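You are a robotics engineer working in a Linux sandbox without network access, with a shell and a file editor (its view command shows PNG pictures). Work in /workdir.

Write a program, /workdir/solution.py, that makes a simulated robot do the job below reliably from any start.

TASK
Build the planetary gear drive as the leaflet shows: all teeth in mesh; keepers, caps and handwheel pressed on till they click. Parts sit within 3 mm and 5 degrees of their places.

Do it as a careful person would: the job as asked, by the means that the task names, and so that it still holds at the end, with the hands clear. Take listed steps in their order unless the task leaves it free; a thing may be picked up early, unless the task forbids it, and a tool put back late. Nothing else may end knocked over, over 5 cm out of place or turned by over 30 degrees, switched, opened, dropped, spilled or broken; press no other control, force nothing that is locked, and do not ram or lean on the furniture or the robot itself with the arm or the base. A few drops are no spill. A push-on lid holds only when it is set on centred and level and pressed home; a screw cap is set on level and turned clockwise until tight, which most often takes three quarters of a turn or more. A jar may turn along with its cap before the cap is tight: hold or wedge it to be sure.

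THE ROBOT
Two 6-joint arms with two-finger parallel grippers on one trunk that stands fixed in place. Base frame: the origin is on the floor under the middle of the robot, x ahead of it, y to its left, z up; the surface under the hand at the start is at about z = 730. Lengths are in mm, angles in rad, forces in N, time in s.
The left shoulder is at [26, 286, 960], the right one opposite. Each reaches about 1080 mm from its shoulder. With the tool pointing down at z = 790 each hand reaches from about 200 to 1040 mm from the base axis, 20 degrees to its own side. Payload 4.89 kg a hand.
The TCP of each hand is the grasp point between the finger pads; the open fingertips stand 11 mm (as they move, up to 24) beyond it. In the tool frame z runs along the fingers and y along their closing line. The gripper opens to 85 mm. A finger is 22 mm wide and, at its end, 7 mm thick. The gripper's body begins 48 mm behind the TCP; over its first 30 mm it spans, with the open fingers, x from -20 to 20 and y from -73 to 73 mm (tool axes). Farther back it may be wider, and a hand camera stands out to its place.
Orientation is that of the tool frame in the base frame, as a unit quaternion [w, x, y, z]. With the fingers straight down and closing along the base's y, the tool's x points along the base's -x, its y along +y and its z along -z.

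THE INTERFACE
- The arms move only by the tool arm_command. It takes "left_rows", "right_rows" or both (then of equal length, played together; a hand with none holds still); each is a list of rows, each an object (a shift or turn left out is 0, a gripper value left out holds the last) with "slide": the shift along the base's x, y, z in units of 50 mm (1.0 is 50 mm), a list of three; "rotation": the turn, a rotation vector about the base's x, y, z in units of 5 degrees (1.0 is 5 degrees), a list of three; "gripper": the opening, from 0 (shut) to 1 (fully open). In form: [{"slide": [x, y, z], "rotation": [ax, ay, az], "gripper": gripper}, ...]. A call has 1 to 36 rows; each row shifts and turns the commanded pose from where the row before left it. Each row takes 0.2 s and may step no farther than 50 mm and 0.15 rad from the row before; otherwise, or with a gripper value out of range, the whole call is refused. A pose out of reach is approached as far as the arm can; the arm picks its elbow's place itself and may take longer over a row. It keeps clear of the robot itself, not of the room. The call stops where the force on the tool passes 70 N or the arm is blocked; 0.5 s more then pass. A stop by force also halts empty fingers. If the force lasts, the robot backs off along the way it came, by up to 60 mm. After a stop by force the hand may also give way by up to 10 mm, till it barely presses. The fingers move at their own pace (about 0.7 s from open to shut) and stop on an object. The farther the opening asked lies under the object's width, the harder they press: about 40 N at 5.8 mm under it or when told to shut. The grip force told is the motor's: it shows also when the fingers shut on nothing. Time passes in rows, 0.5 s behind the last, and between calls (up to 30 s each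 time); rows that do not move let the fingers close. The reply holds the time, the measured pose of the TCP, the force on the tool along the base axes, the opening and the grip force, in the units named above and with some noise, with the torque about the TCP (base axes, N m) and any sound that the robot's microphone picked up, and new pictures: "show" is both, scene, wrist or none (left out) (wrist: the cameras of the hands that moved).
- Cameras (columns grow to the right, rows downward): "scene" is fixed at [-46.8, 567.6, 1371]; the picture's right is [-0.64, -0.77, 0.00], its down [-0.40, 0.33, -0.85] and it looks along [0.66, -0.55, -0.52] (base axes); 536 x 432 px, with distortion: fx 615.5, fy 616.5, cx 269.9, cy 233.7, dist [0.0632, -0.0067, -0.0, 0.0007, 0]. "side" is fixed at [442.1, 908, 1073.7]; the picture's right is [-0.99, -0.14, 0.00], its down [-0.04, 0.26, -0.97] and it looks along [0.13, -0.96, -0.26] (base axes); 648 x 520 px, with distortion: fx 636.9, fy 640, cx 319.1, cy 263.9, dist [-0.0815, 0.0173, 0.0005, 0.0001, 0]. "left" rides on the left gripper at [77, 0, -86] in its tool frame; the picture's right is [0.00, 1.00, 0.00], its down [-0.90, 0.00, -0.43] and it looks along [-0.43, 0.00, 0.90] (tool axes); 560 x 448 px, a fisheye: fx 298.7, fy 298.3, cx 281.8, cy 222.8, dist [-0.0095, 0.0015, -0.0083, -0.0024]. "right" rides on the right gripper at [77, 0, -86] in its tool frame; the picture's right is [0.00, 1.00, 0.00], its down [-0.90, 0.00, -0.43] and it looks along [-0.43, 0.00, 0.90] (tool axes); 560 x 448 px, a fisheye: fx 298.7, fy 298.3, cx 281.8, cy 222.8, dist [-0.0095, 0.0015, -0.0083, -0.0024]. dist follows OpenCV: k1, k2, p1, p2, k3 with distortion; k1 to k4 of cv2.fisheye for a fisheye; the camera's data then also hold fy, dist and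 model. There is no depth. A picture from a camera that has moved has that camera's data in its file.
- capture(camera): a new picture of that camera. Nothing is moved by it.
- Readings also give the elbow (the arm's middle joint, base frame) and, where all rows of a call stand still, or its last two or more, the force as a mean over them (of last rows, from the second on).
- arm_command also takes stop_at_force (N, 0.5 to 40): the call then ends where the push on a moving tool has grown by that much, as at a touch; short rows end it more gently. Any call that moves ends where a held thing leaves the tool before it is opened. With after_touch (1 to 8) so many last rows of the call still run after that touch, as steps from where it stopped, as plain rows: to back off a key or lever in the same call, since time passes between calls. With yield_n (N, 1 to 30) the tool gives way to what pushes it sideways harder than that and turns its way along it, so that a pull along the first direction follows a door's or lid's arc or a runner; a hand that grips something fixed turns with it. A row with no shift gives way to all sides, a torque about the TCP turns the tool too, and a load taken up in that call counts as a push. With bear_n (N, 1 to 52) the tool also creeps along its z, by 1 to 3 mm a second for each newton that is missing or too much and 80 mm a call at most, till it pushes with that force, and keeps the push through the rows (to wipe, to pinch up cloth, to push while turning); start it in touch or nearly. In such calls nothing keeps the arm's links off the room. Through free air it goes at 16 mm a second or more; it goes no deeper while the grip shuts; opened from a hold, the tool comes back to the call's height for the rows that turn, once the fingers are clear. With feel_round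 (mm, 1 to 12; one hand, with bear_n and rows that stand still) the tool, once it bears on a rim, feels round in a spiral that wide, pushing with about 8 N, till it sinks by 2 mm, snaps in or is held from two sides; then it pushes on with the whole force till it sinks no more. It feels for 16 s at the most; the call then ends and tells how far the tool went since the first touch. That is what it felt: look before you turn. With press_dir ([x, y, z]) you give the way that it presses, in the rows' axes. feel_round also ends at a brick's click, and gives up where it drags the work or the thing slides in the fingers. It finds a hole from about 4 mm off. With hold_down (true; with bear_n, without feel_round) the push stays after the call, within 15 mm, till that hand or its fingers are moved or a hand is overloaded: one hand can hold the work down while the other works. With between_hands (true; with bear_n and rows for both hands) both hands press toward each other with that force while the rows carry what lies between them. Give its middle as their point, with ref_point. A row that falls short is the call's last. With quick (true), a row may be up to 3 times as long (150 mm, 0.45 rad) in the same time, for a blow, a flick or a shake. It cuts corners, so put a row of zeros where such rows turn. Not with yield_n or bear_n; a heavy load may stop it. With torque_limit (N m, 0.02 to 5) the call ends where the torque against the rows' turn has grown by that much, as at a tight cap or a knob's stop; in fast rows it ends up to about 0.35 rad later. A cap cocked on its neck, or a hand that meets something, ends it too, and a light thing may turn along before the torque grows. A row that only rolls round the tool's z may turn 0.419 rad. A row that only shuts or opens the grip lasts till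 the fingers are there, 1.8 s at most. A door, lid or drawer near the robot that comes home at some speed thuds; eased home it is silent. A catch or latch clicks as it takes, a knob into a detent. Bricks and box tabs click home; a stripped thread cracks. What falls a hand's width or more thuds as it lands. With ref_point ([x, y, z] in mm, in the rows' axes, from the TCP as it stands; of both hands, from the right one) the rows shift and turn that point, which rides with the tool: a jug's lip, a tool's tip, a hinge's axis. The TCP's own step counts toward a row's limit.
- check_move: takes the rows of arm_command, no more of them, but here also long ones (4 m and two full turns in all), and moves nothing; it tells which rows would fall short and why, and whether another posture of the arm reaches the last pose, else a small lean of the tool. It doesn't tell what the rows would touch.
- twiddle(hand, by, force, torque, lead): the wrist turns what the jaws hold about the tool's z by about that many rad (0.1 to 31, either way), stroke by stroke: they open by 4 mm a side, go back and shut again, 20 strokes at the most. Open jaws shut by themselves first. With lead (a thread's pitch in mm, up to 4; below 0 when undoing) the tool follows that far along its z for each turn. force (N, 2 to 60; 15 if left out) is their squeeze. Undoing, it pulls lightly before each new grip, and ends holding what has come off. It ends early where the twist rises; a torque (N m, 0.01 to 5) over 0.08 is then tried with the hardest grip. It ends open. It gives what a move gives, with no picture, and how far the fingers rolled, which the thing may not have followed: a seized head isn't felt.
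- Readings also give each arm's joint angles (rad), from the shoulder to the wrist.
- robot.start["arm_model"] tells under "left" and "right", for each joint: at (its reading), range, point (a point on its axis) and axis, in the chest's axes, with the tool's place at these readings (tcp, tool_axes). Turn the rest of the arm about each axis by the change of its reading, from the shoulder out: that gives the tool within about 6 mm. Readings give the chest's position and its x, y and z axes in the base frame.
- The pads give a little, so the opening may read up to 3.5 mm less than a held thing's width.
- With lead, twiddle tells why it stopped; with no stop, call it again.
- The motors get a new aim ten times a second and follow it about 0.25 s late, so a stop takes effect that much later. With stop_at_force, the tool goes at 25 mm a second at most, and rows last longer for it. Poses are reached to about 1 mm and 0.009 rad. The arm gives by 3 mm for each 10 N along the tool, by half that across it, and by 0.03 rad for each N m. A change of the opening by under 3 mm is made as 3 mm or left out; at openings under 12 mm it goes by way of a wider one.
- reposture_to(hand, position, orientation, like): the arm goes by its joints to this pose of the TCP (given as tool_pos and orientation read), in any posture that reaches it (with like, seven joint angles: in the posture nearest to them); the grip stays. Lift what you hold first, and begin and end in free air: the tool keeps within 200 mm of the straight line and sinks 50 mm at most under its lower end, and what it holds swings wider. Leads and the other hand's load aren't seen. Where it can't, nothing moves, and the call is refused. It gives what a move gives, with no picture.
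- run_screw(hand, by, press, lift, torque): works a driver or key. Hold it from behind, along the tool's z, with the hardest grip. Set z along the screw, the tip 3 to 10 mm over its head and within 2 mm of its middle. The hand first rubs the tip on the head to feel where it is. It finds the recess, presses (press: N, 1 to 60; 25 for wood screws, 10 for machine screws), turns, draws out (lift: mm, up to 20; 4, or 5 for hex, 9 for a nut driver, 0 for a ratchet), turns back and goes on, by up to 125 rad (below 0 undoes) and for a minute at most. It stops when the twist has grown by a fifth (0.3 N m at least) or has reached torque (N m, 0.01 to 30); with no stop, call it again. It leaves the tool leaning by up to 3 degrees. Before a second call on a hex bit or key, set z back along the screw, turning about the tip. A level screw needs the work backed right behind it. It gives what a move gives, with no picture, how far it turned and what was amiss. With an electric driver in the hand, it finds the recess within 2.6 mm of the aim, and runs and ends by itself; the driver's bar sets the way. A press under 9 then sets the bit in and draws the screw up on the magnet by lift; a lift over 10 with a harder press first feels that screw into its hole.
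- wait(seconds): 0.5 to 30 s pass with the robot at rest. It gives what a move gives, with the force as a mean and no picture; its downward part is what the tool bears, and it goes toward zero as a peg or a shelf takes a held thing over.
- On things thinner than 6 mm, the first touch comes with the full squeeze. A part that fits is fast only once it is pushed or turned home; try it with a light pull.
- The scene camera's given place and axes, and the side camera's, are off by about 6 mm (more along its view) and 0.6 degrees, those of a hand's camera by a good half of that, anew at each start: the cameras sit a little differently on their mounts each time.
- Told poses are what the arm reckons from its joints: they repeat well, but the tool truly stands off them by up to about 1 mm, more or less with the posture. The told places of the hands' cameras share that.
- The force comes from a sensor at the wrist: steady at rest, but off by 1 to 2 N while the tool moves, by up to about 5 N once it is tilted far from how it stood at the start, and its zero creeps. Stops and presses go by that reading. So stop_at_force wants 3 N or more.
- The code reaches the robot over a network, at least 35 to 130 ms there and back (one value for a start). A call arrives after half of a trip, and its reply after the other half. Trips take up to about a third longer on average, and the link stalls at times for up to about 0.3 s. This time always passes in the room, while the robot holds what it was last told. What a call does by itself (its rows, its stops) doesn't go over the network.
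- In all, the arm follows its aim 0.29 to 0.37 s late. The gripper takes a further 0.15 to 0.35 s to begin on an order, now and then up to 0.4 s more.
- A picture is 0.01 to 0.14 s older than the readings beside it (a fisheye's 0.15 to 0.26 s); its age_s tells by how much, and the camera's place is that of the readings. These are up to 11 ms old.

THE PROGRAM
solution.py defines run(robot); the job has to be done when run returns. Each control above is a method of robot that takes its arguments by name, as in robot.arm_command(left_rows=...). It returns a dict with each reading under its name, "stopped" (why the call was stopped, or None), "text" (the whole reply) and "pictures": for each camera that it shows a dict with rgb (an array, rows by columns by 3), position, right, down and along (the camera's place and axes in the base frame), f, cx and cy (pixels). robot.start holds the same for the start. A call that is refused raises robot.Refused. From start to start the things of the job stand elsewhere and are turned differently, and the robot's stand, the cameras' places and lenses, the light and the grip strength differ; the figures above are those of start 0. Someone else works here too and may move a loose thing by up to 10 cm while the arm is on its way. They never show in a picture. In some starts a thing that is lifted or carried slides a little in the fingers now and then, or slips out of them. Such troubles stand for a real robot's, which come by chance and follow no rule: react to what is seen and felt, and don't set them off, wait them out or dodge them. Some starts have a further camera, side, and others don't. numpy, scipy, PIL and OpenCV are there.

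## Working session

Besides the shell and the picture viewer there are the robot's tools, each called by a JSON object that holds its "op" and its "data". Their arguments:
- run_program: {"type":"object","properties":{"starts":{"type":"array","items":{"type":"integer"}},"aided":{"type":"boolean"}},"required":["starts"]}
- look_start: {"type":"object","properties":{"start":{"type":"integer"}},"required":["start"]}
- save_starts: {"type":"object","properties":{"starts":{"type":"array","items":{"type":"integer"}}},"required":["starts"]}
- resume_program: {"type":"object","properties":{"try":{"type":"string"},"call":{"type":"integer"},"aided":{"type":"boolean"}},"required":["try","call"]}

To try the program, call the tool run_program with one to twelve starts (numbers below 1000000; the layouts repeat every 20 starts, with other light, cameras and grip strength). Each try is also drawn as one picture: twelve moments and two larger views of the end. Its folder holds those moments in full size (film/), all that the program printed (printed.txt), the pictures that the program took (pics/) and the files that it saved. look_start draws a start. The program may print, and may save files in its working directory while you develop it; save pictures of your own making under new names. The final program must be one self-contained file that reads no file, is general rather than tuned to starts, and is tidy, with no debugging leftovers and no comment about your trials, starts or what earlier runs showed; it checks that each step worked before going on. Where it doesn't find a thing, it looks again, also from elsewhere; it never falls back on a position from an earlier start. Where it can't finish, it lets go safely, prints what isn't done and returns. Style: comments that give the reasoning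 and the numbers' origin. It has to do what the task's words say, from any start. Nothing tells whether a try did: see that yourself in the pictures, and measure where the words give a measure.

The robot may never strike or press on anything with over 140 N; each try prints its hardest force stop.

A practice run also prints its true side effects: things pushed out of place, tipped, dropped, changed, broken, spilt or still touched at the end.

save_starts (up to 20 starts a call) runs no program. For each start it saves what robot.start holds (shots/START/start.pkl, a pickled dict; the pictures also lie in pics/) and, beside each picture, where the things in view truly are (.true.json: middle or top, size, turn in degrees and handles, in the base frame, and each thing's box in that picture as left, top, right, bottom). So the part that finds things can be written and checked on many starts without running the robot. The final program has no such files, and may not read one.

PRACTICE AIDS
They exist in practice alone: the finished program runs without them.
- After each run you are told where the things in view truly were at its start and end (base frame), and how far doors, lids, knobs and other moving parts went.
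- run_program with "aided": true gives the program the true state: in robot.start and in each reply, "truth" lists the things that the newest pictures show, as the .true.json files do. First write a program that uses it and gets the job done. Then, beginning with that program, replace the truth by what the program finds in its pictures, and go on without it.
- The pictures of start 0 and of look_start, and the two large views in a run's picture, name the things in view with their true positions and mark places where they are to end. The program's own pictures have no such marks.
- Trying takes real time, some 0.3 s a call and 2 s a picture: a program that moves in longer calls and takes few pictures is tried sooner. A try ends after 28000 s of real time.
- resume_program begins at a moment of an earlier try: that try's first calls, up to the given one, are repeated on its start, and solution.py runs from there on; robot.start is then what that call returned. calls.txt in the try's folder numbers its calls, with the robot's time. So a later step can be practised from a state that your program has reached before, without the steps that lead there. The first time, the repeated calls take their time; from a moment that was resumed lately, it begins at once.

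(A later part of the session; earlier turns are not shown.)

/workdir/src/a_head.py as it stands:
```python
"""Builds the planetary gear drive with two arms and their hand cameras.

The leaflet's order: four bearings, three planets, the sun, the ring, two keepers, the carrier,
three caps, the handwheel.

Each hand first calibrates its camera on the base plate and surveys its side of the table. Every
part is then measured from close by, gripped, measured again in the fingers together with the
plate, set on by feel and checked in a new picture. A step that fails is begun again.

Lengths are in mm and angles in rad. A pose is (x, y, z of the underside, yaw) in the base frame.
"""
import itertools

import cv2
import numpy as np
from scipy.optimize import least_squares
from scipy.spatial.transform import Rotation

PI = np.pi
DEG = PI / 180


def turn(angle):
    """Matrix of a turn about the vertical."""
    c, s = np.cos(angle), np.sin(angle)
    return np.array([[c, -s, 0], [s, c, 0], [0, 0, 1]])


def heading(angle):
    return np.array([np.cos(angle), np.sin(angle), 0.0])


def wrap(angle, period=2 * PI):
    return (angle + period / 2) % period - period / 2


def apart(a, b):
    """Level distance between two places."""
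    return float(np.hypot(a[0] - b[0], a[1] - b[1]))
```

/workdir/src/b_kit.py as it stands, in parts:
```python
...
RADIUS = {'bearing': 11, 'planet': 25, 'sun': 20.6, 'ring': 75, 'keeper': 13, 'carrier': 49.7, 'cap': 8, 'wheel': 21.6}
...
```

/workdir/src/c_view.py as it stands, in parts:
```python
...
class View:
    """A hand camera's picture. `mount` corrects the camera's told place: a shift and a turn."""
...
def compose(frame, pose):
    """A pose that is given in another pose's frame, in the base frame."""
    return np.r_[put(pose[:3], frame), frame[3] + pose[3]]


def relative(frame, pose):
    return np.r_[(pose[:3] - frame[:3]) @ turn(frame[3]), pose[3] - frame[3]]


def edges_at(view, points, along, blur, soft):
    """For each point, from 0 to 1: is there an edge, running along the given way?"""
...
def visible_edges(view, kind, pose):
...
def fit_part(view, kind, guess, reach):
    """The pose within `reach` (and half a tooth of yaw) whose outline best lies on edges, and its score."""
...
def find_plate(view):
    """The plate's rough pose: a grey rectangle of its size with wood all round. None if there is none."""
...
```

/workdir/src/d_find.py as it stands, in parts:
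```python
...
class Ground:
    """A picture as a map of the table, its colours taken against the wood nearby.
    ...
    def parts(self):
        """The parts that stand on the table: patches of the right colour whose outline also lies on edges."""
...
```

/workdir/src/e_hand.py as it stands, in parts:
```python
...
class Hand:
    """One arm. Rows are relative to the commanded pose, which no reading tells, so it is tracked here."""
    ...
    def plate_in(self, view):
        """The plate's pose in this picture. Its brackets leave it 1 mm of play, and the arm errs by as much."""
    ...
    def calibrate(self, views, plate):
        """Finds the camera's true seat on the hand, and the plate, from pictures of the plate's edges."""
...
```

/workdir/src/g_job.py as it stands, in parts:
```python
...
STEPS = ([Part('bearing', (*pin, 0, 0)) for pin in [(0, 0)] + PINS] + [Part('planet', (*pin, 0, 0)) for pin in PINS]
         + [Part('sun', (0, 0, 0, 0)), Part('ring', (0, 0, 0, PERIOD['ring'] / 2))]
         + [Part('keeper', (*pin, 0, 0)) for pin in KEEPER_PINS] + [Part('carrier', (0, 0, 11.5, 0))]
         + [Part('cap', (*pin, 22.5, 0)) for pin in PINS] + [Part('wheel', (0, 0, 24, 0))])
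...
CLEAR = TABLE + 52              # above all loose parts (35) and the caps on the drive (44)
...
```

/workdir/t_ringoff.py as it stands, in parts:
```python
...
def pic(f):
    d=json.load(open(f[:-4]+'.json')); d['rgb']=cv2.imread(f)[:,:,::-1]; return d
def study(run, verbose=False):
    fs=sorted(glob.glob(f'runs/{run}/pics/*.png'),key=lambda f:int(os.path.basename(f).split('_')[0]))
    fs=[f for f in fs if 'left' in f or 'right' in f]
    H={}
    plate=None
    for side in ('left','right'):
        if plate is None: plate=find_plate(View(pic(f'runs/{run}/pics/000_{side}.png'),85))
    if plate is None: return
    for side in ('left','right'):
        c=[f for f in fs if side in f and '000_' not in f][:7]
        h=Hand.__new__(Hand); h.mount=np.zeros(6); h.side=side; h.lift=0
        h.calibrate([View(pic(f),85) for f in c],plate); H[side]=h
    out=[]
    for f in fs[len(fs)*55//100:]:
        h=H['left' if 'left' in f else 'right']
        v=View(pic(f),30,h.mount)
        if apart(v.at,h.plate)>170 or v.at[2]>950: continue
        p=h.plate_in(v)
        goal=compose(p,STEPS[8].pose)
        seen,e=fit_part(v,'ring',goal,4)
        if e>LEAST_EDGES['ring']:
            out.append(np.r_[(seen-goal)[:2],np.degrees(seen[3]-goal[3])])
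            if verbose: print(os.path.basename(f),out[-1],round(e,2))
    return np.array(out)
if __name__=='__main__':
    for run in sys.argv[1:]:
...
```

View /workdir/v/a.png

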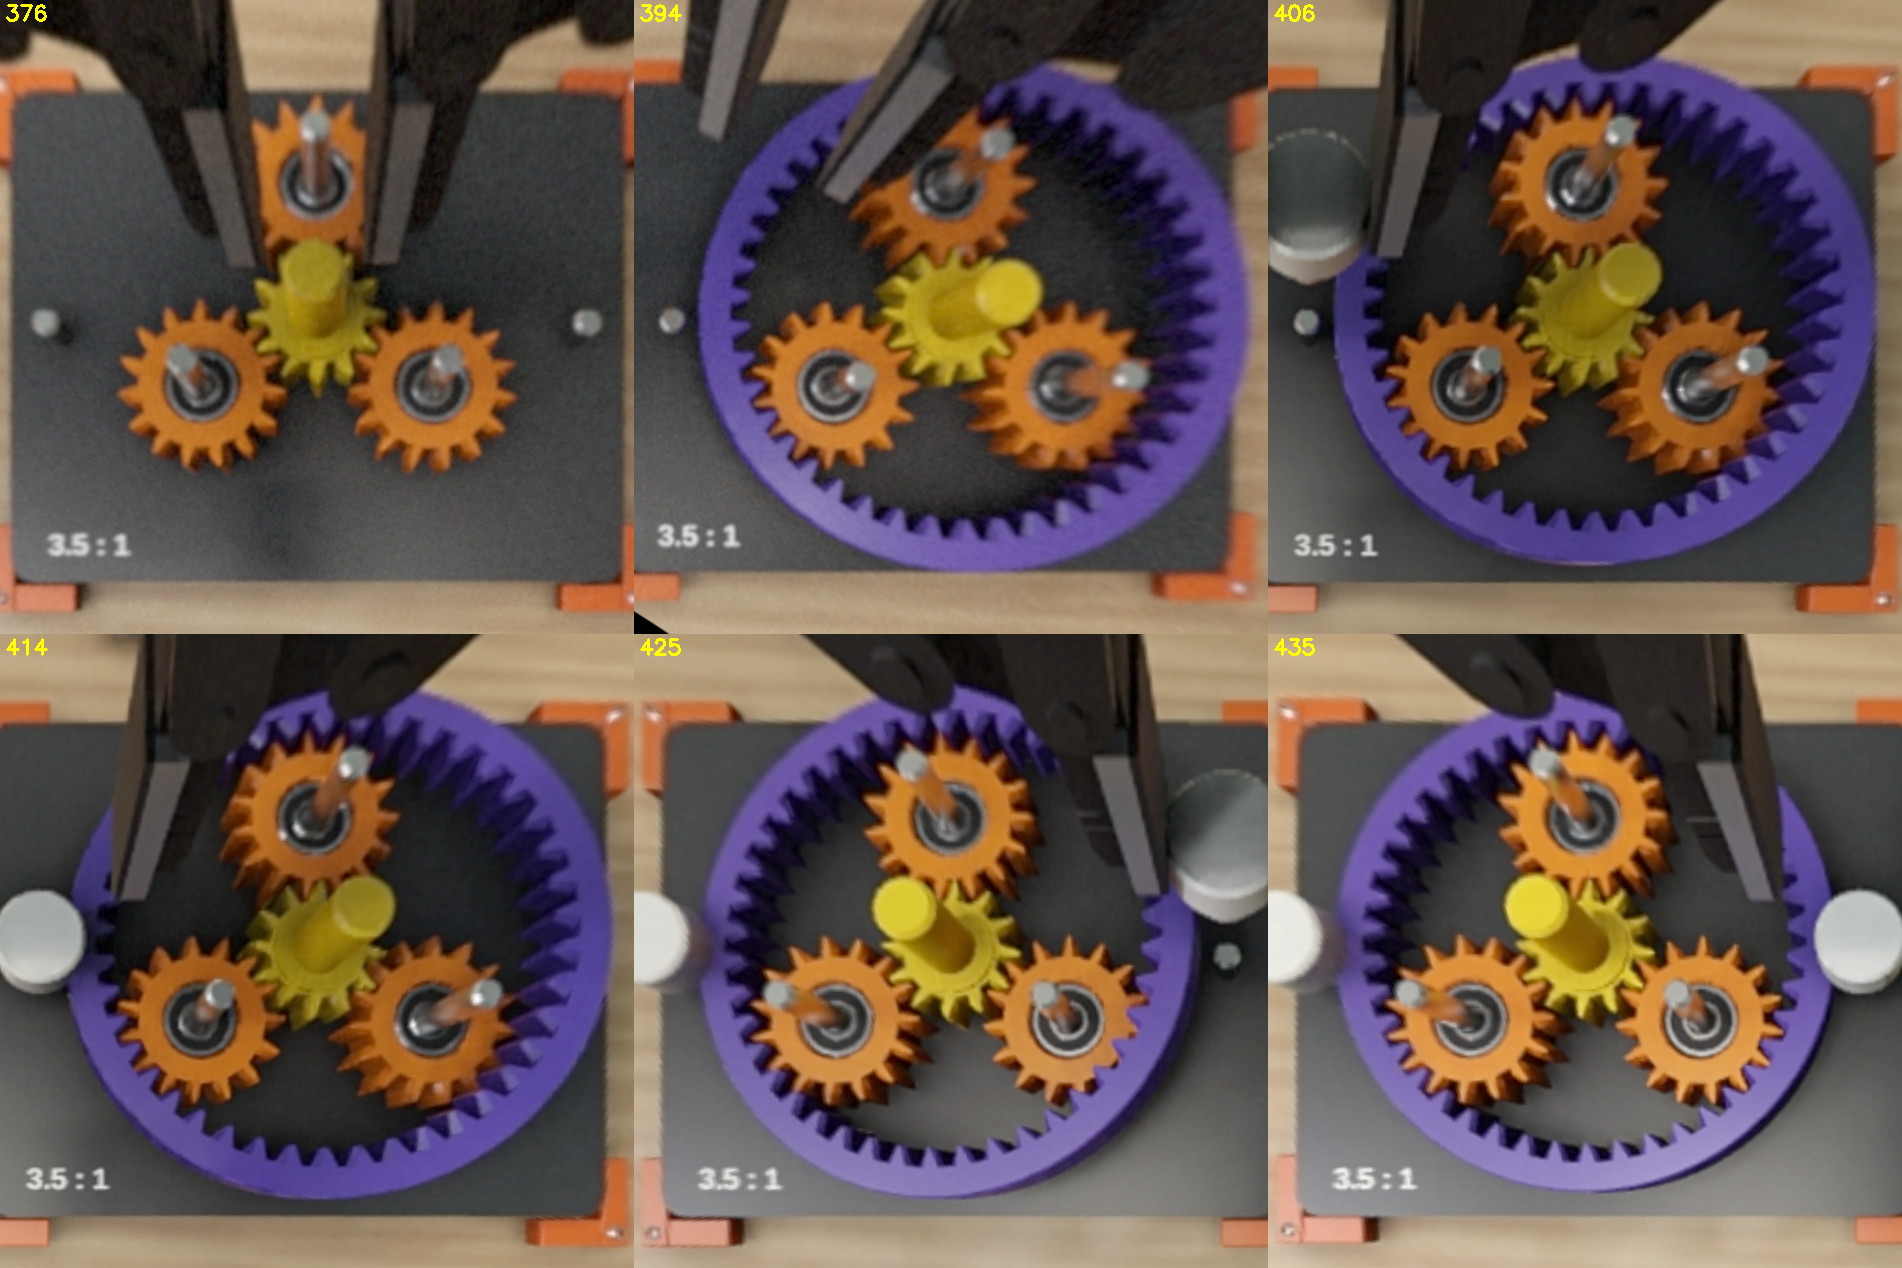

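```bash
cd /workdir && sed -n 80,140p solution.py; sed -n 204,253p solution.py; grep -n "class Stray\b" -A40 solution.py; grep -n "^def fit_stray" -A62 solution.py
```

```text
OUTLINE = {
    'bearing': np.vstack([arc(9.1, 11, 48), arc(5.9, 11, 32), arc(10.8, 10.8, 24), arc(4.3, 11, 12)]),
    'planet': np.vstack([arc(11.4, 11.8, 60),
                         around(15, line((19.5, 1.7), (22.5, 1.4), 11.3, 2), line((22.5, 1.4), (24.7, 0.5), 11.3, 1),
                                arc(19, 12, 1, start=7 * DEG, sweep=5 * DEG))]),
    'sun': np.vstack([arc(7.6, 34.6, 60),
                      around(12, line((15, 1.6), (18, 1.4), 11.3, 2), line((18, 1.4), (20.3, 0.5), 11.3, 1),
                             arc(14.3, 12.5, 1, start=9 * DEG, sweep=6 * DEG))]),
    'ring': np.vstack([arc(74.8, 11.8, 168),
                       around(42, line((61, 0.5), (66, 2.2), 11.5, 2), arc(66.7, 12, 1, start=3 * DEG, sweep=DEG))]),
    'keeper': arc(13.1, 19.8, 64),
    'carrier': np.vstack([arc(8.8, 11, 30),
                          around(3, line((13.5, 7.5), (34, 7.5), 11, 10),
                                 arc(14.4, 11, 3, start=35 * DEG, sweep=25 * DEG),
                                 arc(9.2, 11, 9, (ORBIT, 0), sweep=120 * DEG), arc(4.4, 11, 7, (ORBIT, 0), sweep=PI))]),
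    'cap': arc(7.8, 11.7, 48),
    'wheel': ribbed(21.2, 15.6),
}
# Lower edges, which show only on the camera's side. With them a slanted view can't mistake one rim for another.
FOOT = {
    'bearing': arc(10.9, 0.3, 40),
    'planet': around(15, line((22.5, 1.4), (19.5, 1.7), 0.7, 2), line((24.7, 0.5), (22.5, 1.4), 0.7, 2)),
    'sun': np.vstack([arc(7.8, 13, 40),
                      around(12, line((18, 1.4), (15, 1.6), 0.7, 2), line((20.3, 0.5), (18, 1.4), 0.7, 2))]),
    'ring': arc(75, 0.2, 168),
    'keeper': arc(13.1, 13, 64),
    'carrier': around(3, line((34, 7.5), (13.5, 7.5), 0.3, 10)),
    'cap': arc(8, 0.2, 48),
    'wheel': ribbed(21.4, 0.3),
}
PERIOD = {'planet': 2 * PI / 15, 'sun': 2 * PI / 12, 'ring': 2 * PI / 42, 'carrier': 2 * PI / 3, 'wheel': 2 * PI / 24}
HEIGHT = {'bearing': 11, 'planet': 12, 'sun': 35, 'ring': 12, 'keeper': 21, 'carrier': 11, 'cap': 13, 'wheel': 16}
RADIUS = {'bearing': 11, 'planet': 25, 'sun': 20.6, 'ring': 75, 'keeper': 13, 'carrier': 49.7, 'cap': 8, 'wheel': 21.6}
# The least edge score that counts as the part. It is higher where other grey things come close.
LEAST_EDGES = {'bearing': 0.38, 'planet': 0.35, 'sun': 0.3, 'ring': 0.3,
               'keeper': 0.6, 'carrier': 0.52, 'cap': 0.35, 'wheel': 0.35}
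GREY = ('bearing', 'keeper', 'carrier')     # like the plate
TABLE = 730.0                   # the task's figure; each hand refines it by a touch
PLATE_HALF = np.array([80.0, 100.0])
PLATE_THICK = 8.0
PLATE_EDGE = np.vstack([line((80, -68), (80, 68), 0, 68), line((-80, 68), (-80, -68), 0, 68),
                        line((48, 100), (-48, 100), 0, 48), line((-48, -100), (48, -100), 0, 48)])
LABEL = np.array([-68.0, 75.0, 0.0])    # the white lettering, which tells the plate's two ends apart


# ---------------------------------------------------------------------------------------------
# Pictures
# ---------------------------------------------------------------------------------------------

TOOL_DOWN = np.diag([-1.0, 1.0, -1.0])
CAMERA_AT = np.array([77.0, 0.0, -86.0])        # in the tool frame, from the task
CAMERA_AXES = np.array([[0, 1, 0], [-0.9026, 0, -0.4305], [-0.4305, 0, 0.9026]])
FIELD = 1.02                    # the fisheye's picture is black beyond this angle
FINGER_HALF = 11.0              # half a finger's width


def tip_reach(opening):
    """How far the fingertips stand beyond the TCP: they swing on an arc, from the task's 24 mm to its 11 mm."""
    return float(np.interp(opening, [0, 12.5, 25, 42, 59, 72, 85], [24.2, 24.5, 24.1, 22.5, 19.1, 15.6, 11]))


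            gx, gy = cv2.Sobel(big, -1, 1, 0) / 4, cv2.Sobel(big, -1, 0, 1) / 4
            mean = np.full((1, 3), 1 / 3)
            self.tensors[blur] = np.dstack([cv2.transform(m, mean) for m in (gx * gx, gx * gy, gy * gy)])
        return self.tensors[blur]


def put(points, pose):
    """Points of a part's frame in the base frame."""
    return np.asarray(points, float) @ turn(pose[3]).T + pose[:3]


def compose(frame, pose):
    """A pose that is given in another pose's frame, in the base frame."""
    return np.r_[put(pose[:3], frame), frame[3] + pose[3]]


def relative(frame, pose):
    return np.r_[(pose[:3] - frame[:3]) @ turn(frame[3]), pose[3] - frame[3]]


def edges_at(view, points, along, blur, soft):
    """For each point, from 0 to 1: is there an edge, running along the given way?"""
    uv = view.project(points)
    t = view.project(points + 0.1 * along) - uv
    t /= np.linalg.norm(t, axis=-1, keepdims=True) + 1e-12
    j = cv2.remap(view.tensor(blur), (2 * uv + 0.5).astype(np.float32), None, cv2.INTER_LINEAR)
    lengthwise = j[..., 0] * t[..., 0] ** 2 + 2 * j[..., 1] * t[..., 0] * t[..., 1] + j[..., 2] * t[..., 1] ** 2
    crosswise = j[..., 0] + j[..., 2] - lengthwise
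    edge = np.maximum(np.sqrt(np.maximum(crosswise, 0)) - np.sqrt(np.maximum(lengthwise, 0)), 0)
    return edge / (edge + soft)     # saturates, so that a few glints can't outweigh a whole outline


def edge_support(view, outline, poses, blur, soft):
    """The same for each point of an outline, in each of several poses."""
    c, s = np.cos(poses[:, 3:]), np.sin(poses[:, 3:])
    x, y, z, nx, ny = outline.T
    points = np.stack([poses[:, :1] + c * x - s * y, poses[:, 1:2] + s * x + c * y, poses[:, 2:3] + z], -1)
    along = np.stack([-s * nx - c * ny, c * nx - s * ny, np.zeros(points.shape[:2])], -1)
    return edges_at(view, points, along, blur, soft)


def visible_edges(view, kind, pose):
    foot = FOOT[kind]
    sight = relative(pose, np.r_[view.at, 0])[:3] - foot[:, :3]
    sight = sight[:, :2] / np.linalg.norm(sight, axis=1, keepdims=True)
    outward = foot[:, :2] / np.linalg.norm(foot[:, :2], axis=1, keepdims=True)
    edges = np.vstack([OUTLINE[kind], foot[((sight * foot[:, 3:]).sum(1) > 0) & ((sight * outward).sum(1) > 0.2)]])
    return edges[view.shows(put(edges[:, :3], pose))]


626:class Stray:
627-    """A part in any pose: its middle, at half height on its axis, and its axes."""
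628-
629-    def __init__(self, kind, middle, axes):
630-        self.kind, self.middle, self.axes = kind, middle, axes
631-        if kind in TWO_SIDED and axes[2, 2] < 0:
632-            self.axes = axes * [1, -1, -1]
633-
634-    def put(self, points):
635-        return (np.asarray(points, float) - [0, 0, HEIGHT[self.kind] / 2]) @ self.axes.T + self.middle
636-
637-    def as_part(self):
638-        """The part standing on the table at the same place."""
639-        return Part(self.kind, [*self.middle[:2], TABLE, np.arctan2(self.axes[1, 0], self.axes[0, 0])], 1.0)
640-
641-    def stands(self, plate):
642-        """Whether it is upright on the table, as nearly as the fit tells (2 mm, 10 degrees), and off the plate."""
643-        return (self.axes[2, 2] > np.cos(18 * DEG) and self.middle[2] - HEIGHT[self.kind] / 2 < TABLE + 3
644-                and off_plate(self.as_part().outline(), plate).min() > -2)
645-
646-
647-def fit_stray(kind, witnesses, place, known):
648-    """The pose that explains all pictures best, found by a random search that narrows down, and its score."""
649-    rng = np.random.default_rng(0)
650-    half = np.array([0, 0, HEIGHT[kind] / 2])
651-    twins = [part.pose[:3] + half for part in known if part.kind == kind]
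652-
653-    def rate(middles, turns):
654-        axes = turns.as_matrix()
655-        origins = middles - axes @ half
656-        lowest = np.min([origins[:, 2] + z * axes[:, 2, 2] - radius * np.hypot(axes[:, 0, 2], axes[:, 1, 2])
657-                         for _, _, bottom, top, _, radius in SOLID[kind] for z in (bottom, top)], axis=0)
658-        # It can't lie in the table, nor where another of its kind is known to be.
659-        clash = 0.05 * np.maximum(TABLE - 1 - lowest, 0)
660-        clash += sum(np.linalg.norm(middles - twin, axis=1) < 8 for twin in twins)
661-        return (np.mean([witness.colour(origins, axes) for witness in witnesses], axis=0) - clash,
662-                np.mean([witness.edges(origins, axes) for witness in witnesses], axis=0))
663-
664-    count, spread = 1200, 4 + RADIUS[kind] / 8
665-    middles = np.r_[place[:2], TABLE + 20] + rng.normal(size=(count, 3)) * [spread, spread, 10]
666-    tilts = rng.choice([0, 0, PI / 2, PI], count) + rng.normal(0, 20 * DEG, count)
647:def fit_stray(kind, witnesses, place, known):
648-    """The pose that explains all pictures best, found by a random search that narrows down, and its score."""
649-    rng = np.random.default_rng(0)
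650-    half = np.array([0, 0, HEIGHT[kind] / 2])
651-    twins = [part.pose[:3] + half for part in known if part.kind == kind]
652-
653-    def rate(middles, turns):
654-        axes = turns.as_matrix()
655-        origins = middles - axes @ half
656-        lowest = np.min([origins[:, 2] + z * axes[:, 2, 2] - radius * np.hypot(axes[:, 0, 2], axes[:, 1, 2])
657-                         for _, _, bottom, top, _, radius in SOLID[kind] for z in (bottom, top)], axis=0)
658-        # It can't lie in the table, nor where another of its kind is known to be.
659-        clash = 0.05 * np.maximum(TABLE - 1 - lowest, 0)
660-        clash += sum(np.linalg.norm(middles - twin, axis=1) < 8 for twin in twins)
661-        return (np.mean([witness.colour(origins, axes) for witness in witnesses], axis=0) - clash,
662-                np.mean([witness.edges(origins, axes) for witness in witnesses], axis=0))
663-
664-    count, spread = 1200, 4 + RADIUS[kind] / 8
665-    middles = np.r_[place[:2], TABLE + 20] + rng.normal(size=(count, 3)) * [spread, spread, 10]
666-    tilts = rng.choice([0, 0, PI / 2, PI], count) + rng.normal(0, 20 * DEG, count)
667-    turns = Rotation.from_euler('ZYZ', np.c_[rng.uniform(-PI, PI, count), tilts, rng.uniform(-PI, PI, count)])
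668-    scores = sum(rate(middles, turns))
669-    for number, step in zip(np.geomspace(40, 3, 24).astype(int), np.geomspace(3, 0.2, 24)):
670-        # Each of the best poses is replaced by the best of its own 16 variants, one of them turned over.
671-        parents = np.repeat(np.argsort(-scores)[:number], 16)
672-        shake = rng.normal(size=(number, 16, 6)) * rng.uniform(0, step, (number, 16, 1))
673-        shake[:, :2] = 0
674-        shake = shake.reshape(-1, 6)
675-        change = shake[:, 3:] * 1.5 / min(RADIUS[kind], 40)
676-        change[1::16, 0] = PI
677-        middles, turns = middles[parents] + shake[:, :3], turns[parents] * Rotation.from_rotvec(change)
678-        scores = sum(rate(middles, turns))
679-        best = 16 * np.arange(number) + scores.reshape(number, 16).argmax(1)
680-        middles, turns, scores = middles[best], turns[best], scores[best]
681-    k = scores.argmax()
682-    return Stray(kind, middles[k], turns[k].as_matrix()), float(scores[k])
683-
684-
685-# ---------------------------------------------------------------------------------------------
686-# The arms
687-# ---------------------------------------------------------------------------------------------
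688-
689-# From the arm model: the left arm's shoulder axis, the wrist's offsets, and the 817 mm of links, slightly bent.
690-SHOULDER = np.array([60.0, 420.0, 960.0])
691-WRIST = (242.0, 100.0, 127.0)
692-REACH = 808.0
693-HOUSING = 50.0                  # how far a wrist joint's housing stands out
694-
695-
696-class Trouble(Exception):
697-    """A step did not go as planned. The hand is made free and the step is begun again."""
698-
699-
700-class GiveUp(Exception):
701-    """Trying again would not help."""
702-
703-
704-def hand_axes(yaw, lean=0.0):
705-    """The hand's frame (z up along the fingers), leaned about the closing line toward the camera's side, and turned."""
706-    c, s = np.cos(lean), np.sin(lean)
707-    return turn(yaw) @ np.array([[c, 0, -s], [0, 1, 0], [s, 0, c]])
708-
709-
```

```bash
cd /workdir && sed -n 1238,1330p solution.py; cat build.py; cat t_fake.py; cat t_cfg.py; cat devhooks.py
```

```text
            ground = self.scan(hand, place, 270)[0]
            like = ground.unexplained(kind, self.known(hand, loose))
            like[self.bench.foreign[self.bench.cells(ground.points)]] = 0
            blobs = ground.blobs(kind, like, 0.25)
            for guess, _ in blobs[:3]:
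                if all(apart(guess, other) > 10 for other in examined):
                    examined.append(guess)
                    hand = self.nearer_hand(guess)
                    stray = self.examine(hand, kind, guess, loose)
                    if stray:
                        return hand, stray
        return None

    def recover(self, kind):
        """Finds the part of the present step again and sees to it that it stands upright on the table."""
        wanted = {place.kind for place in self.to_do()}
        loose = [part for part in self.bench.loose if part.kind in wanted]
        for _ in range(8):
            found = self.search(kind, loose)
            if not found:
                return
            hand, stray = found
            self.bench.loose = list(loose)
            self.last_seen = stray.middle
            if stray.stands(hand.plate):
                self.bench.add([stray.as_part()])
                return
            self.move_stray(hand, stray)

    def free_spot(self, hand, kind, grip, held):
        """The hand's pose for setting a stray down on its own side, with room for the part and the leaning hand.

        It leans toward the outside: that keeps the wrist's links level, and so off the table.
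        """
        yaw = -hand.sign * PI / 2
        axes = hand_axes(yaw, grip.last_lean)
        room = self.bench.room(hand.plate)

        def merit(spot):
            pos = spot + [0, 0, 12] - axes @ held
            hull = hand.hull(pos, yaw, grip.width + 2 * PLAY, grip.last_lean)
            low = hull[hull[:, 2] < CLEAR]
            upright = spot + [0, 0, 25]         # from there the part is taken in the usual way
            headroom = self.bench.headroom(np.vstack([hull, hand.hull(upright, 0.0, 85)]))
            stretch = max(hand.stretch(pos, axes), hand.stretch(upright))
            return (min(room[self.bench.cells(spot)] - RADIUS[kind] - 15, room[self.bench.cells(low)].min(), 40)
                    + 10 * min(headroom - 30, 0) - 1000 * max(stretch - 0.9, 0) - 0.02 * apart(spot, grip.pos))

        spots = [np.array([x, y * hand.sign, TABLE]) for x in range(400, 721, 20) for y in range(100, 421, 20)]
        spot = max(spots, key=merit)
        return np.r_[spot - axes @ held, yaw]

    def stray_grip(self, hand, stray, clutter):
        """The grip with room for fingers and wrist that brings a stray nearest to upright, and the fingers' room."""
        choices, own = stray_grips(stray, hand.wrist(stray.middle)[0])
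        clutter = np.vstack([own, clutter])
        rooms = np.array([finger_room(grip.pos, grip.axes, grip.width, grip.play, clutter) for grip in choices])
        costs = [grip.cost + 3 * sum(grip.resembles(other) for other in self.failed) for grip in choices]
        merits = np.minimum(rooms, 2) + 10 * np.minimum(rooms - 1, 0) - costs
        for k in np.argsort(-merits):
            grip = choices[k]
            if self.fits(hand, grip.pos, grip.yaw, grip.width + 2 * grip.play, grip.lean, 12):
                return grip, rooms[k]
        raise GiveUp('the %s lies where the fingers cannot take it' % stray.kind)

    def drag(self, hand, stray, clutter):
        """Draws a cap that fell between the gears into the open, with the shut fingertips on its top.

        Returns False if there is no more room nearby.
        """
        walls = (clutter[clutter[:, 2] > stray.middle[2]] - stray.middle)[:, :2]
        shifts = [way * heading(a) for way in range(0, 17, 2) for a in np.arange(0, 360, 15) * DEG]
        shift = max(shifts, key=lambda shift: np.linalg.norm(walls - shift[:2], axis=1).min(initial=25))
        if np.linalg.norm(shift) < 3:
            return False
        top = stray.middle + [0, 0, RADIUS['cap'] + tip_reach(0)]
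        above = np.r_[top[:2], CLEAR + tip_reach(0)]
        yaw = max(np.arange(-90, 90, 15) * DEG, key=lambda yaw: finger_room(top, turn(yaw), 0, 0, clutter))
        self.travel(hand, above, yaw, 0)
        hand.sink(top[2] - 6, 3)
        hand.go(hand.pos + shift - [0, 0, 1], step=2)       # 1 mm deeper presses with 3 N
        hand.go(above + shift, step=15)
        return True

    def move_stray(self, hand, stray):
        """Takes a stray to a free spot of the table, and turns it toward upright on the way."""
        kind = stray.kind
        plate = put(np.mgrid[-80:81:5, -100:101:5, :1].reshape(3, -1).T, hand.plate)
        clutter = np.vstack([self.drive(hand.plate), plate] + [part.outline() for part in self.bench.loose])
        clutter = clutter[np.linalg.norm(clutter - stray.middle, axis=1) < RADIUS[kind] + 50]
        grip, room = self.stray_grip(hand, stray, clutter)
        if kind == 'cap' and room < 1 and self.drag(hand, stray, clutter):
            return
import glob,sys
final='final' in sys.argv
extra=[a for a in sys.argv[1:] if a.endswith('.py')]
out=''
for f in sorted(glob.glob('/workdir/src/*.py')):
    out+=open(f).read()
    if f.endswith('a_head.py') and not final: out+=open('/workdir/devhooks.py').read()
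for f in extra: out+='\n'+open(f).read()
if final: out=''.join(l for l in out.splitlines(True) if '#DEV' not in l).rstrip()+'\n'
compile(out,'solution.py','exec')
open('/workdir/solution.py','w').write(out)
_set_on = Job.set_on
_done = set()
def _fake(self, hand, place, side, higher):
    """Development only: lets go of the part on the way, once for each chosen step."""
    k = len(self.built)
    if k in _done or k not in DROP_STEPS:
        return _set_on(self, hand, place, side, higher)
    _done.add(k)
    rng = np.random.default_rng(int(hand.pos[0] * 10) + k)
    goal = compose(hand.plate, place.pose)
    way = np.r_[goal[:2] - hand.load.pose[:2] - hand.pos[:2], 0]; n = max(int(np.ceil(np.linalg.norm(way) / 40)), 1)
    at = int(rng.integers(max(n - 3, 0), n + 1)) if rng.random() < ON_PLATE else int(rng.integers(0, max(n - 3, 1)))
    rows = [{'slide': (way / n / 50).tolist()} for _ in range(min(n, at + 3))] + [{'slide': [0, 0, 0]}] * 3
    rows[at] = dict(rows[at], gripper=min((hand.width() + 14) / 85, 1))
    hand.send(rows); hand.send([{'slide': [0, 0, 0]}] * 3); hand.follow(1)
    hand.grip(hand.asked)
    log('FAKE DROP', place.kind, at, n)
    raise Trouble('fake drop')
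Job.set_on = _fake
DROP_STEPS=range(16); ON_PLATE=0.5
import pickle as _pk, re as _re, atexit as _ae
np.set_printoptions(precision=2, suppress=True, linewidth=200)
_KEPT = []; _TR = open('trace.txt', 'w'); _N = [0]; TAG = ['']
def keep(hand, pic):
    _KEPT.append(1)
    with open('views.pkl', 'ab') as f:
        _pk.dump(dict(n=len(_KEPT) - 1, call=_N[0], side=hand.side, tag=TAG[0], pic=dict(pic, rgb=cv2.imencode('.png', pic['rgb'])[1]), width=hand.width(), mount=hand.mount, lift=hand.lift, plate=hand.plate, truth=hand.reply.get('truth')), f)
    _TR.write('   view %d\n' % (len(_KEPT) - 1))
def note(hand, rows, options):
    _N[0] += 1; r = hand.reply; s = hand.side
    extra = [l for l in r['text'].split('\n') if not _re.match(r'(t:|left_|right_|chest|left joints allow|right joints allow)', l)]
    _TR.write('%d t%.0f %s n%d %s pos%s yaw%.0f F%s M%s w%.1f g%.0f %s\n' % (_N[0], r['t'], s[0], len(rows), {k: v for k, v in options.items() if k != 'show'} or '', hand.reading()[0], np.degrees(hand.yaw), r[s + '_ft_force'], r[s + '_moment'], hand.width(), r[s + '_grip_force'], ' | '.join(extra)))
    _TR.flush()
def log(*a):
    _TR.write('# ' + ' '.join(str(np.round(x, 2)) if isinstance(x, (float, np.ndarray, np.floating)) else str(x) for x in a) + '\n'); _TR.flush()
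def checkpoint(job, k):
    hs = [{a: b for a, b in h.__dict__.items() if a not in ('robot', 'reply', 'load')} for h in job.hands]
    b = dict(job.bench.__dict__, loose=[(p.kind, p.pose, p.quality) for p in job.bench.loose])
    del b['points']
    b['wood'] = b['wood'].astype(np.float16); b['looks'] = b['looks'].astype(np.float16); b['rise'] = b['rise'].astype(np.float32)
    import gzip
    _pk.dump((hs, b, [(p.kind, p.pose) for p in job.built], _N[0]), gzip.open('state%d.gz' % k, 'wb'))
    log('STEP', k, 'after call', _N[0])
def restore(job, path):
    import gzip
    hs, b, built, n = _pk.load(gzip.open(path, 'rb')); _N[0] = n
    for h, d in zip(job.hands, hs): h.__dict__.update(d)
    job.plate = job.hands[0].plate; job.bench.__dict__.update(b); job.bench.loose = [Part(*p) for p in b['loose']]
    for a in ('wood', 'looks', 'rise'): setattr(job.bench, a, b[a].astype(float))
    job.built = STEPS[:len(built)]
```

```bash
cd /workdir && cat > t_ring6.py <<'E'
from t_ringoff import *
from scipy.optimize import minimize
def setup(run):
    fs=sorted(glob.glob(f'runs/{run}/pics/*.png'),key=lambda f:int(os.path.basename(f).split('_')[0]))
    fs=[f for f in fs if 'left' in f or 'right' in f]
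    plate=None
    for side in ('left','right'):
        if plate is None: plate=find_plate(View(pic(f'runs/{run}/pics/000_{side}.png'),85))
    H={}
    for side in ('left','right'):
        c=[f for f in fs if side in f and '000_' not in f][:7]
        h=Hand.__new__(Hand); h.mount=np.zeros(6); h.side=side; h.lift=0
        h.calibrate([View(pic(f),85) for f in c],plate); H[side]=h
    return fs,H
def fit6(v,pose,tilt=True):
    o=visible_edges(v,'ring',pose)
    P=o[:,:3]; A=np.c_[-o[:,4],o[:,3],np.zeros(len(o))]
    def sc(x,blur,soft):
        R=turn(pose[3])@Rotation.from_rotvec(x[:,3:]/70).as_matrix()
        pts=np.einsum('kij,nj->kni',R,P)+pose[:3]+x[:,None,:3]; al=np.einsum('kij,nj->kni',R,A)
        return edges_at(v,pts,al,blur,soft).mean(1)
    rng=np.random.default_rng(0)
    x=rng.normal(size=(3000,6))*[2,2,3,3,3,3]; x[0]=0
    s=sc(x,1.0,8)
    for n,st in zip(np.geomspace(60,3,30).astype(int),np.geomspace(2,0.05,30)):
        p=x[np.argsort(-s)[:n]]
        x=(p[:,None]+rng.normal(size=(n,40,6))*rng.uniform(0,st,(n,40,1))*(np.arange(40)>0)[None,:,None]).reshape(-1,6)
        s=sc(x,1.0 if st>0.5 else 0.7,8); b=40*np.arange(n)+s.reshape(n,40).argmax(1); x,s=x[b],s[b]
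    k=s.argmax(); x=x[k]
    return x[:3]+pose[:3], turn(pose[3])@Rotation.from_rotvec(x[3:]/70).as_matrix(), s[k]
if __name__=='__main__':
    run='046_start142'; fs,H=setup(run); h=H['left']
    V={n:View(pic(f'runs/{run}/pics/{n}_left.png'),w,h.mount) for n,w in ((378,85),(380,27),(384,15),(387,15),(394,21))}
    g=Ground(V[378],h.plate); r=[p for p in g.parts() if p.kind=='ring'][0]; print(r.pose[:3],np.degrees(r.pose[3]))
    near,s=fit_part(V[380],'ring',r.pose,4); print('near',near[:3],np.degrees(near[3]),s)
    held,s=fit_part(V[384],'ring',near,4); print('held',held[:3],np.degrees(held[3]),s)
    load=relative(V[384].hand,held); print('load',load[:3],np.degrees(load[3]))
    for n in (384,387):
        v=V[n]; ex=compose(v.hand,load)
        c=fit_part(v,'ring',ex,0); w=fit_part(v,'ring',ex,6)
        print(n,'close',c[1],'wide',w[1],relative(v.hand,w[0])[:3],np.degrees(relative(v.hand,w[0])[3]))
        m,R,s=fit6(v,ex); Rh=turn(v.hand[3]).T@R
        print('   6dof',(m-v.hand[:3])@turn(v.hand[3]),'normal',np.degrees(Rh[:2,2]),'yaw',np.degrees(np.arctan2(Rh[1,0],Rh[0,0])),s)
    v=V[394]; goal=compose(h.plate_in(v),STEPS[8].pose)
    m,R,s=fit6(v,goal); print(394,m-goal[:3],np.degrees(R[:2,2]),np.degrees(np.arctan2(R[1,0],R[0,0])-goal[3]),s)
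    print('hand at 387, 394', V[387].hand, V[394].hand)
E
python3 t_ring6.py; sed -n 340,353p runs/046_start142/calls.txt | head -3
```

```text
[765.85 225.02 730.  ] 0.25114277644412825
near [765.67 224.97 730.  ] 0.40771612985022515 0.5447044988980984
held [765.41 224.92 730.  ] 0.40771612985022515 0.47976804689149366
load [ -0.49 -67.56 -26.7 ] 4.660141806406971
384 close 0.479527634444328 wide 0.479527634444328 [ -0.49 -67.56 -26.7 ] 4.660141806406971
   6dof [ -0.59 -67.44 -26.57] normal [-0.    0.11] yaw 13.24862517268553 0.48806965734968555
387 close 0.4793624638399842 wide 0.4845701012629306 [ -0.45 -67.76 -26.7 ] 4.4653568704241025
   6dof [ -0.56 -67.78 -26.73] normal [ 0.17 -0.1 ] yaw 4.379693199340171 0.485967279795527
394 [ 0.33 -0.42  6.82] [2.66 4.5 ] 3.63105805094599 0.5908041999424434
hand at 387, 394 [654.85  70.59 858.29  -0.45] [656.04  71.09 813.84  -0.45]
340 675.5 s arm_command
341 677.2 s arm_command
342 680.7 s arm_command
```

```bash
cd /workdir && ls src; cat ed.py; grep -n "#DEV" src/g_job.py; cat t_res_at.py; cat t_res.py; cat tr.sh st.sh
```

```text
a_head.py
b_kit.py
c_view.py
d_find.py
d_stray.py
e_hand.py
f_bench.py
g_job.py
def sub(p,*pairs):
    p='/workdir/src/'+p; s=open(p).read()
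    for a,b in pairs:
        assert s.count(a)==1,(p,a,s.count(a))
        s=s.replace(a,b)
    open(p,'w').write(s)
def between(p,a,b):
    s=open('/workdir/src/'+p).read(); i=s.index(a); return s[i:s.index(b,i)]
205:        TAG[0] = 'cal'  #DEV
229:        TAG[0] = 'survey'  #DEV
244:        TAG[0] = 'round'  #DEV
259:            TAG[0] = 'search'  #DEV
264:            log('blobs', place, [(p[:2].round().tolist(), round(s, 2)) for p, s in blobs])  #DEV
311:        log('spot', spot, merit(spot))  #DEV
324:                log('stray grip', grip.pos, np.degrees([grip.yaw, grip.lean, grip.last_lean]), grip.width, grip.play, 'cost', grip.cost, 'room', rooms[k])  #DEV
336:        log('drag', shift)  #DEV
365:        TAG[0] = 'straygrip'  #DEV
366:        hand.look()  #DEV
380:        log('set down', self.last_seen, hand.force())  #DEV
400:            TAG[0] = 'over'  #DEV
410:            log('NOT AT', guess.pose)  #DEV
429:        log('grip', part.kind, grip[0], grip[1], 'merit', merit(grip))  #DEV
444:        TAG[0] = 'hover'  #DEV
446:        log('hover', part.kind, part.pose, 'near-over', near - part.pose, score)  #DEV
454:        TAG[0] = 'gripped'  #DEV
457:        log('gripped', got, 'held', relative(view.hand, held), 'moved', held - near, score)  #DEV
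481:        log('held', relative(view.hand, wide) - hand.load.pose, wide_score, close_score, hand.width())  #DEV
495:            log('seat gap', gap, hand.force())  #DEV
506:        TAG[0] = 'held'  #DEV
511:        log('aim', pose, 'reading-aim', hand.reading()[0] - pose[:3], 'plate change', hand.plate_in(view) - hand.plate)  #DEV
515:            TAG[0] = 'stuck'  #DEV
516:            hand.look()  #DEV
519:        log('seated', kind, hand.reading()[0] - pose[:3])  #DEV
525:            log('pressed', kind, hand.reading()[0] - pose[:3], hand.clicked)  #DEV
539:        log('fingertips', hand.reading()[0] - top, hand.clicked)  #DEV
550:        log('after', place.kind, relative(goal, seen), edges, colour)  #DEV
608:            TAG[0] = 'after'  #DEV
625:                log('TROUBLE', trouble)  #DEV
626:                TAG[0] = 'trouble'  #DEV
627:                [h.look() for h in self.hands if not h.parked]  #DEV
637:        log('loose', len(self.bench.loose), [(p.kind, p.pose[:2].round().tolist()) for p in self.bench.loose])  #DEV
642:            checkpoint(self, len(self.built))  #DEV
RESUME='/workdir/runs/037_start133/state7.gz'; LOST='sun'; LOST_AT=None; N_STEPS=2
def run(robot):
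    job = Job(robot); restore(job, RESUME)
    try:
        job.assemble()
    except (Trouble, GiveUp) as trouble:
        print('Not done:', trouble)
    job.leave()
#!/bin/bash
# tr.sh RUN [from-step]
sed -n "/STEP ${2:-0} /,\$p" runs/$1/trace.txt | grep -E "^#|stopped|bear_n|heard|reach" | sed 's/stopped in row.*as far along as the tool got/STOP/' | cut -c1-${3:-260}
#!/bin/bash
# st.sh RUN : the stray story
grep -E "^# (STEP|FAKE|TROUBLE|stray|set down|spot|blobs|NOT AT)" runs/$1/trace.txt | sed -n "/STEP ${2:-0} /,/STEP ${3:-99} /p" | sed 's/  */ /g' | cut -c3-${4:-170}
```

```bash
cd /workdir && cat > t_tilt.py <<'E'
from t_ring6 import *
import time
def tilt_of(view, kind, pose):
    edges = visible_edges(view, kind, pose)
    points, along = edges[:, :3], np.c_[-edges[:, 4], edges[:, 3], np.zeros(len(edges))]
    rng = np.random.default_rng(0)
    changes = np.zeros((1, 6))
    for number, step in zip(np.geomspace(40, 3, 20).astype(int), np.geomspace(3, 0.1, 20)):
        shake = rng.normal(size=(len(changes), 1200 // len(changes) if step == 3 else 20, 6)) * step
        shake[:, 0] = 0
        changes = (changes[:, None] + shake).reshape(-1, 6)
        axes = (turn(pose[3]) @ Rotation.from_rotvec(changes[:, 3:] / RADIUS[kind]).as_matrix()).transpose(0, 2, 1)
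        scores = edges_at(view, points @ axes + pose[:3] + changes[:, None, :3], along @ axes, 1.0, 8).mean(1)
        changes = changes[np.argsort(-scores)[:number]]
    return np.degrees(np.hypot(*changes[0, 3:5]) / RADIUS[kind]), changes[0], scores.max()
def after_views(run):
    fs,H=setup(run); out=[]
    for f in fs[len(fs)*45//100:]:
        h=H['left' if 'left' in f else 'right']
        v=View(pic(f),21,h.mount)
        if 55<apart(v.hand,h.plate)<80 and abs(v.hand[2]-(CLEAR+8+24))<2.5:
            goal=compose(h.plate_in(v),STEPS[8].pose)
            seen,e=fit_part(v,'ring',goal,4)
            if e>0.2: out.append((os.path.basename(f),v,goal,seen,e))
    return out
if __name__=='__main__':
    for run in sys.argv[1:]:
        try: A=after_views(run)
        except Exception as e: print(run,'x',e); continue
        for f,v,goal,seen,e in A[:1]:
            t0=time.time(); t,c,s=tilt_of(v,'ring',seen)
            print(run,f,'off %.1f yaw %.1f e %.2f | tilt %.1f'%(apart(seen,goal),np.degrees(seen[3]-goal[3]),e,t),c,'%.2f %.1fs'%(s,time.time()-t0),flush=True)
E
(timeout 560 python3 t_tilt.py $(ls runs | grep -E '^04[65]_') > /tmp/r1.txt 2>&1 &  timeout 560 python3 t_tilt.py $(ls runs | grep -E '^04[12]_') > /tmp/r2.txt 2>&1; wait); cat /tmp/r1.txt /tmp/r2.txt
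```

```text
045_start73 268_left.png off 1.1 yaw 0.6 e 0.63 | tilt 0.4 [-0.13  0.06  0.26 -0.2   0.45 -0.26] 0.61 0.7s
045_start88 334_left.png off 0.2 yaw 0.1 e 0.61 | tilt 0.4 [-0.11  0.07  0.16 -0.13  0.57 -0.22] 0.58 0.6s
045_start90 254_left.png off 0.4 yaw 0.3 e 0.64 | tilt 0.4 [ 0.07  0.08  0.02  0.15 -0.5  -0.17] 0.61 0.7s
046_start140 280_left.png off 0.8 yaw 0.2 e 0.61 | tilt 0.6 [-0.22  0.11 -0.08  0.21  0.73 -0.24] 0.58 0.8s
046_start141 250_left.png off 0.8 yaw 0.3 e 0.68 | tilt 0.1 [-0.07 -0.01  0.02  0.06 -0.09 -0.07] 0.65 0.6s
046_start142 394_left.png off 1.3 yaw -4.5 e 0.37 | tilt 5.3 [-0.97 -0.14  6.7  -5.86  3.64 -0.46] 0.57 0.7s
046_start143 258_left.png off 0.8 yaw 0.3 e 0.65 | tilt 0.1 [-0.09 -0.01  0.01  0.08  0.03 -0.01] 0.61 0.6s
046_start144 252_left.png off 0.9 yaw 0.3 e 0.70 | tilt 0.1 [-0.04 -0.09  0.07  0.06 -0.03 -0.06] 0.66 0.4s
046_start145 281_left.png off 0.7 yaw 0.2 e 0.64 | tilt 0.3 [ 0.01  0.02  0.07  0.19 -0.41 -0.02] 0.60 0.7s
046_start146 254_left.png off 0.2 yaw -0.2 e 0.61 | tilt 0.1 [-0.09  0.07  0.08 -0.07 -0.11  0.  ] 0.58 0.8s
046_start147 251_left.png off 0.6 yaw -0.1 e 0.68 | tilt 0.5 [-0.11  0.14  0.39 -0.46  0.51 -0.24] 0.66 0.7s
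046_start148 288_left.png off 0.7 yaw 0.3 e 0.64 | tilt 0.3 [-0.08 -0.06  0.23  0.24 -0.22 -0.01] 0.61 0.6s
046_start149 276_left.png off 1.0 yaw 0.4 e 0.65 | tilt 0.2 [-0.08  0.08  0.19 -0.27  0.09 -0.14] 0.62 0.6s
041_start60 249_left.png off 0.8 yaw 0.3 e 0.70 | tilt 0.1 [-0.09 -0.04  0.09  0.05 -0.05 -0.05] 0.66 0.7s
041_start61 247_left.png off 0.9 yaw -0.1 e 0.70 | tilt 0.2 [-0.02  0.   -0.3   0.17  0.16 -0.04] 0.66 0.4s
041_start62 247_left.png off 1.0 yaw 0.4 e 0.57 | tilt 0.5 [-0.15  0.18  0.38 -0.11  0.63 -0.22] 0.55 0.7s
041_start63 248_left.png off 0.7 yaw 0.0 e 0.65 | tilt 0.6 [-0.2   0.23  0.48 -0.14  0.73 -0.3 ] 0.63 0.6s
041_start64 273_left.png off 0.4 yaw -0.1 e 0.66 | tilt 0.5 [-0.16  0.01 -0.16 -0.15  0.68 -0.24] 0.62 0.7s
041_start65 272_left.png off 0.7 yaw 0.3 e 0.64 | tilt 0.3 [-0.03  0.2  -0.29  0.17 -0.3  -0.09] 0.61 0.8s
041_start66 309_left.png off 0.5 yaw 0.1 e 0.64 | tilt 0.3 [-0.19  0.14  0.43 -0.12  0.31 -0.28] 0.61 0.6s
041_start67 320_left.png off 0.7 yaw 0.2 e 0.69 | tilt 0.5 [ 0.01  0.26 -0.24  0.34 -0.58 -0.15] 0.66 0.8s
041_start68 246_left.png off 0.2 yaw 0.1 e 0.60 | tilt 0.2 [-0.16  0.22  0.36  0.1   0.27 -0.18] 0.57 0.8s
041_start69 273_left.png off 0.4 yaw -0.1 e 0.66 | tilt 0.1 [-0.1   0.07  0.15  0.11  0.   -0.09] 0.63 0.9s
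042_start70 253_left.png off 0.2 yaw 0.1 e 0.70 | tilt 0.1 [-0.11  0.12 -0.33  0.07  0.07 -0.1 ] 0.66 1.0s
042_start71 275_left.png off 1.4 yaw 0.2 e 0.37 | tilt 5.1 [-0.82 -0.17  6.49 -4.91  4.45 -0.14] 0.59 0.9s
042_start72 294_left.png off 0.6 yaw 0.3 e 0.74 | tilt 0.3 [ 0.03  0.08 -0.18  0.3  -0.15 -0.06] 0.70 0.6s
042_start73 363_left.png off 1.1 yaw 0.2 e 0.64 | tilt 0.6 [-0.18  0.22  0.41  0.03  0.81 -0.16] 0.62 0.6s
042_start74 249_left.png off 0.6 yaw 0.0 e 0.60 | tilt 0.5 [-0.08  0.21  0.22 -0.04  0.66 -0.18] 0.58 0.6s
042_start75 271_left.png off 0.8 yaw 0.0 e 0.64 | tilt 0.3 [-0.1   0.17  0.52 -0.34  0.23 -0.14] 0.61 0.6s
042_start76 250_left.png off 1.0 yaw 0.2 e 0.59 | tilt 0.4 [-0.18  0.11  0.36 -0.26  0.52 -0.27] 0.56 0.6s
042_start77 253_left.png off 0.6 yaw 0.2 e 0.62 | tilt 0.1 [-0.03  0.03 -0.03  0.05 -0.13 -0.08] 0.59 0.6s
042_start78 275_left.png off 0.5 yaw 0.0 e 0.63 | tilt 0.3 [-0.12  0.06 -0.04  0.12  0.4  -0.13] 0.60 0.6s
042_start79 269_left.png off 0.2 yaw 0.1 e 0.60 | tilt 0.2 [-0.06  0.04  0.28 -0.22 -0.08 -0.09] 0.57 0.6s
```

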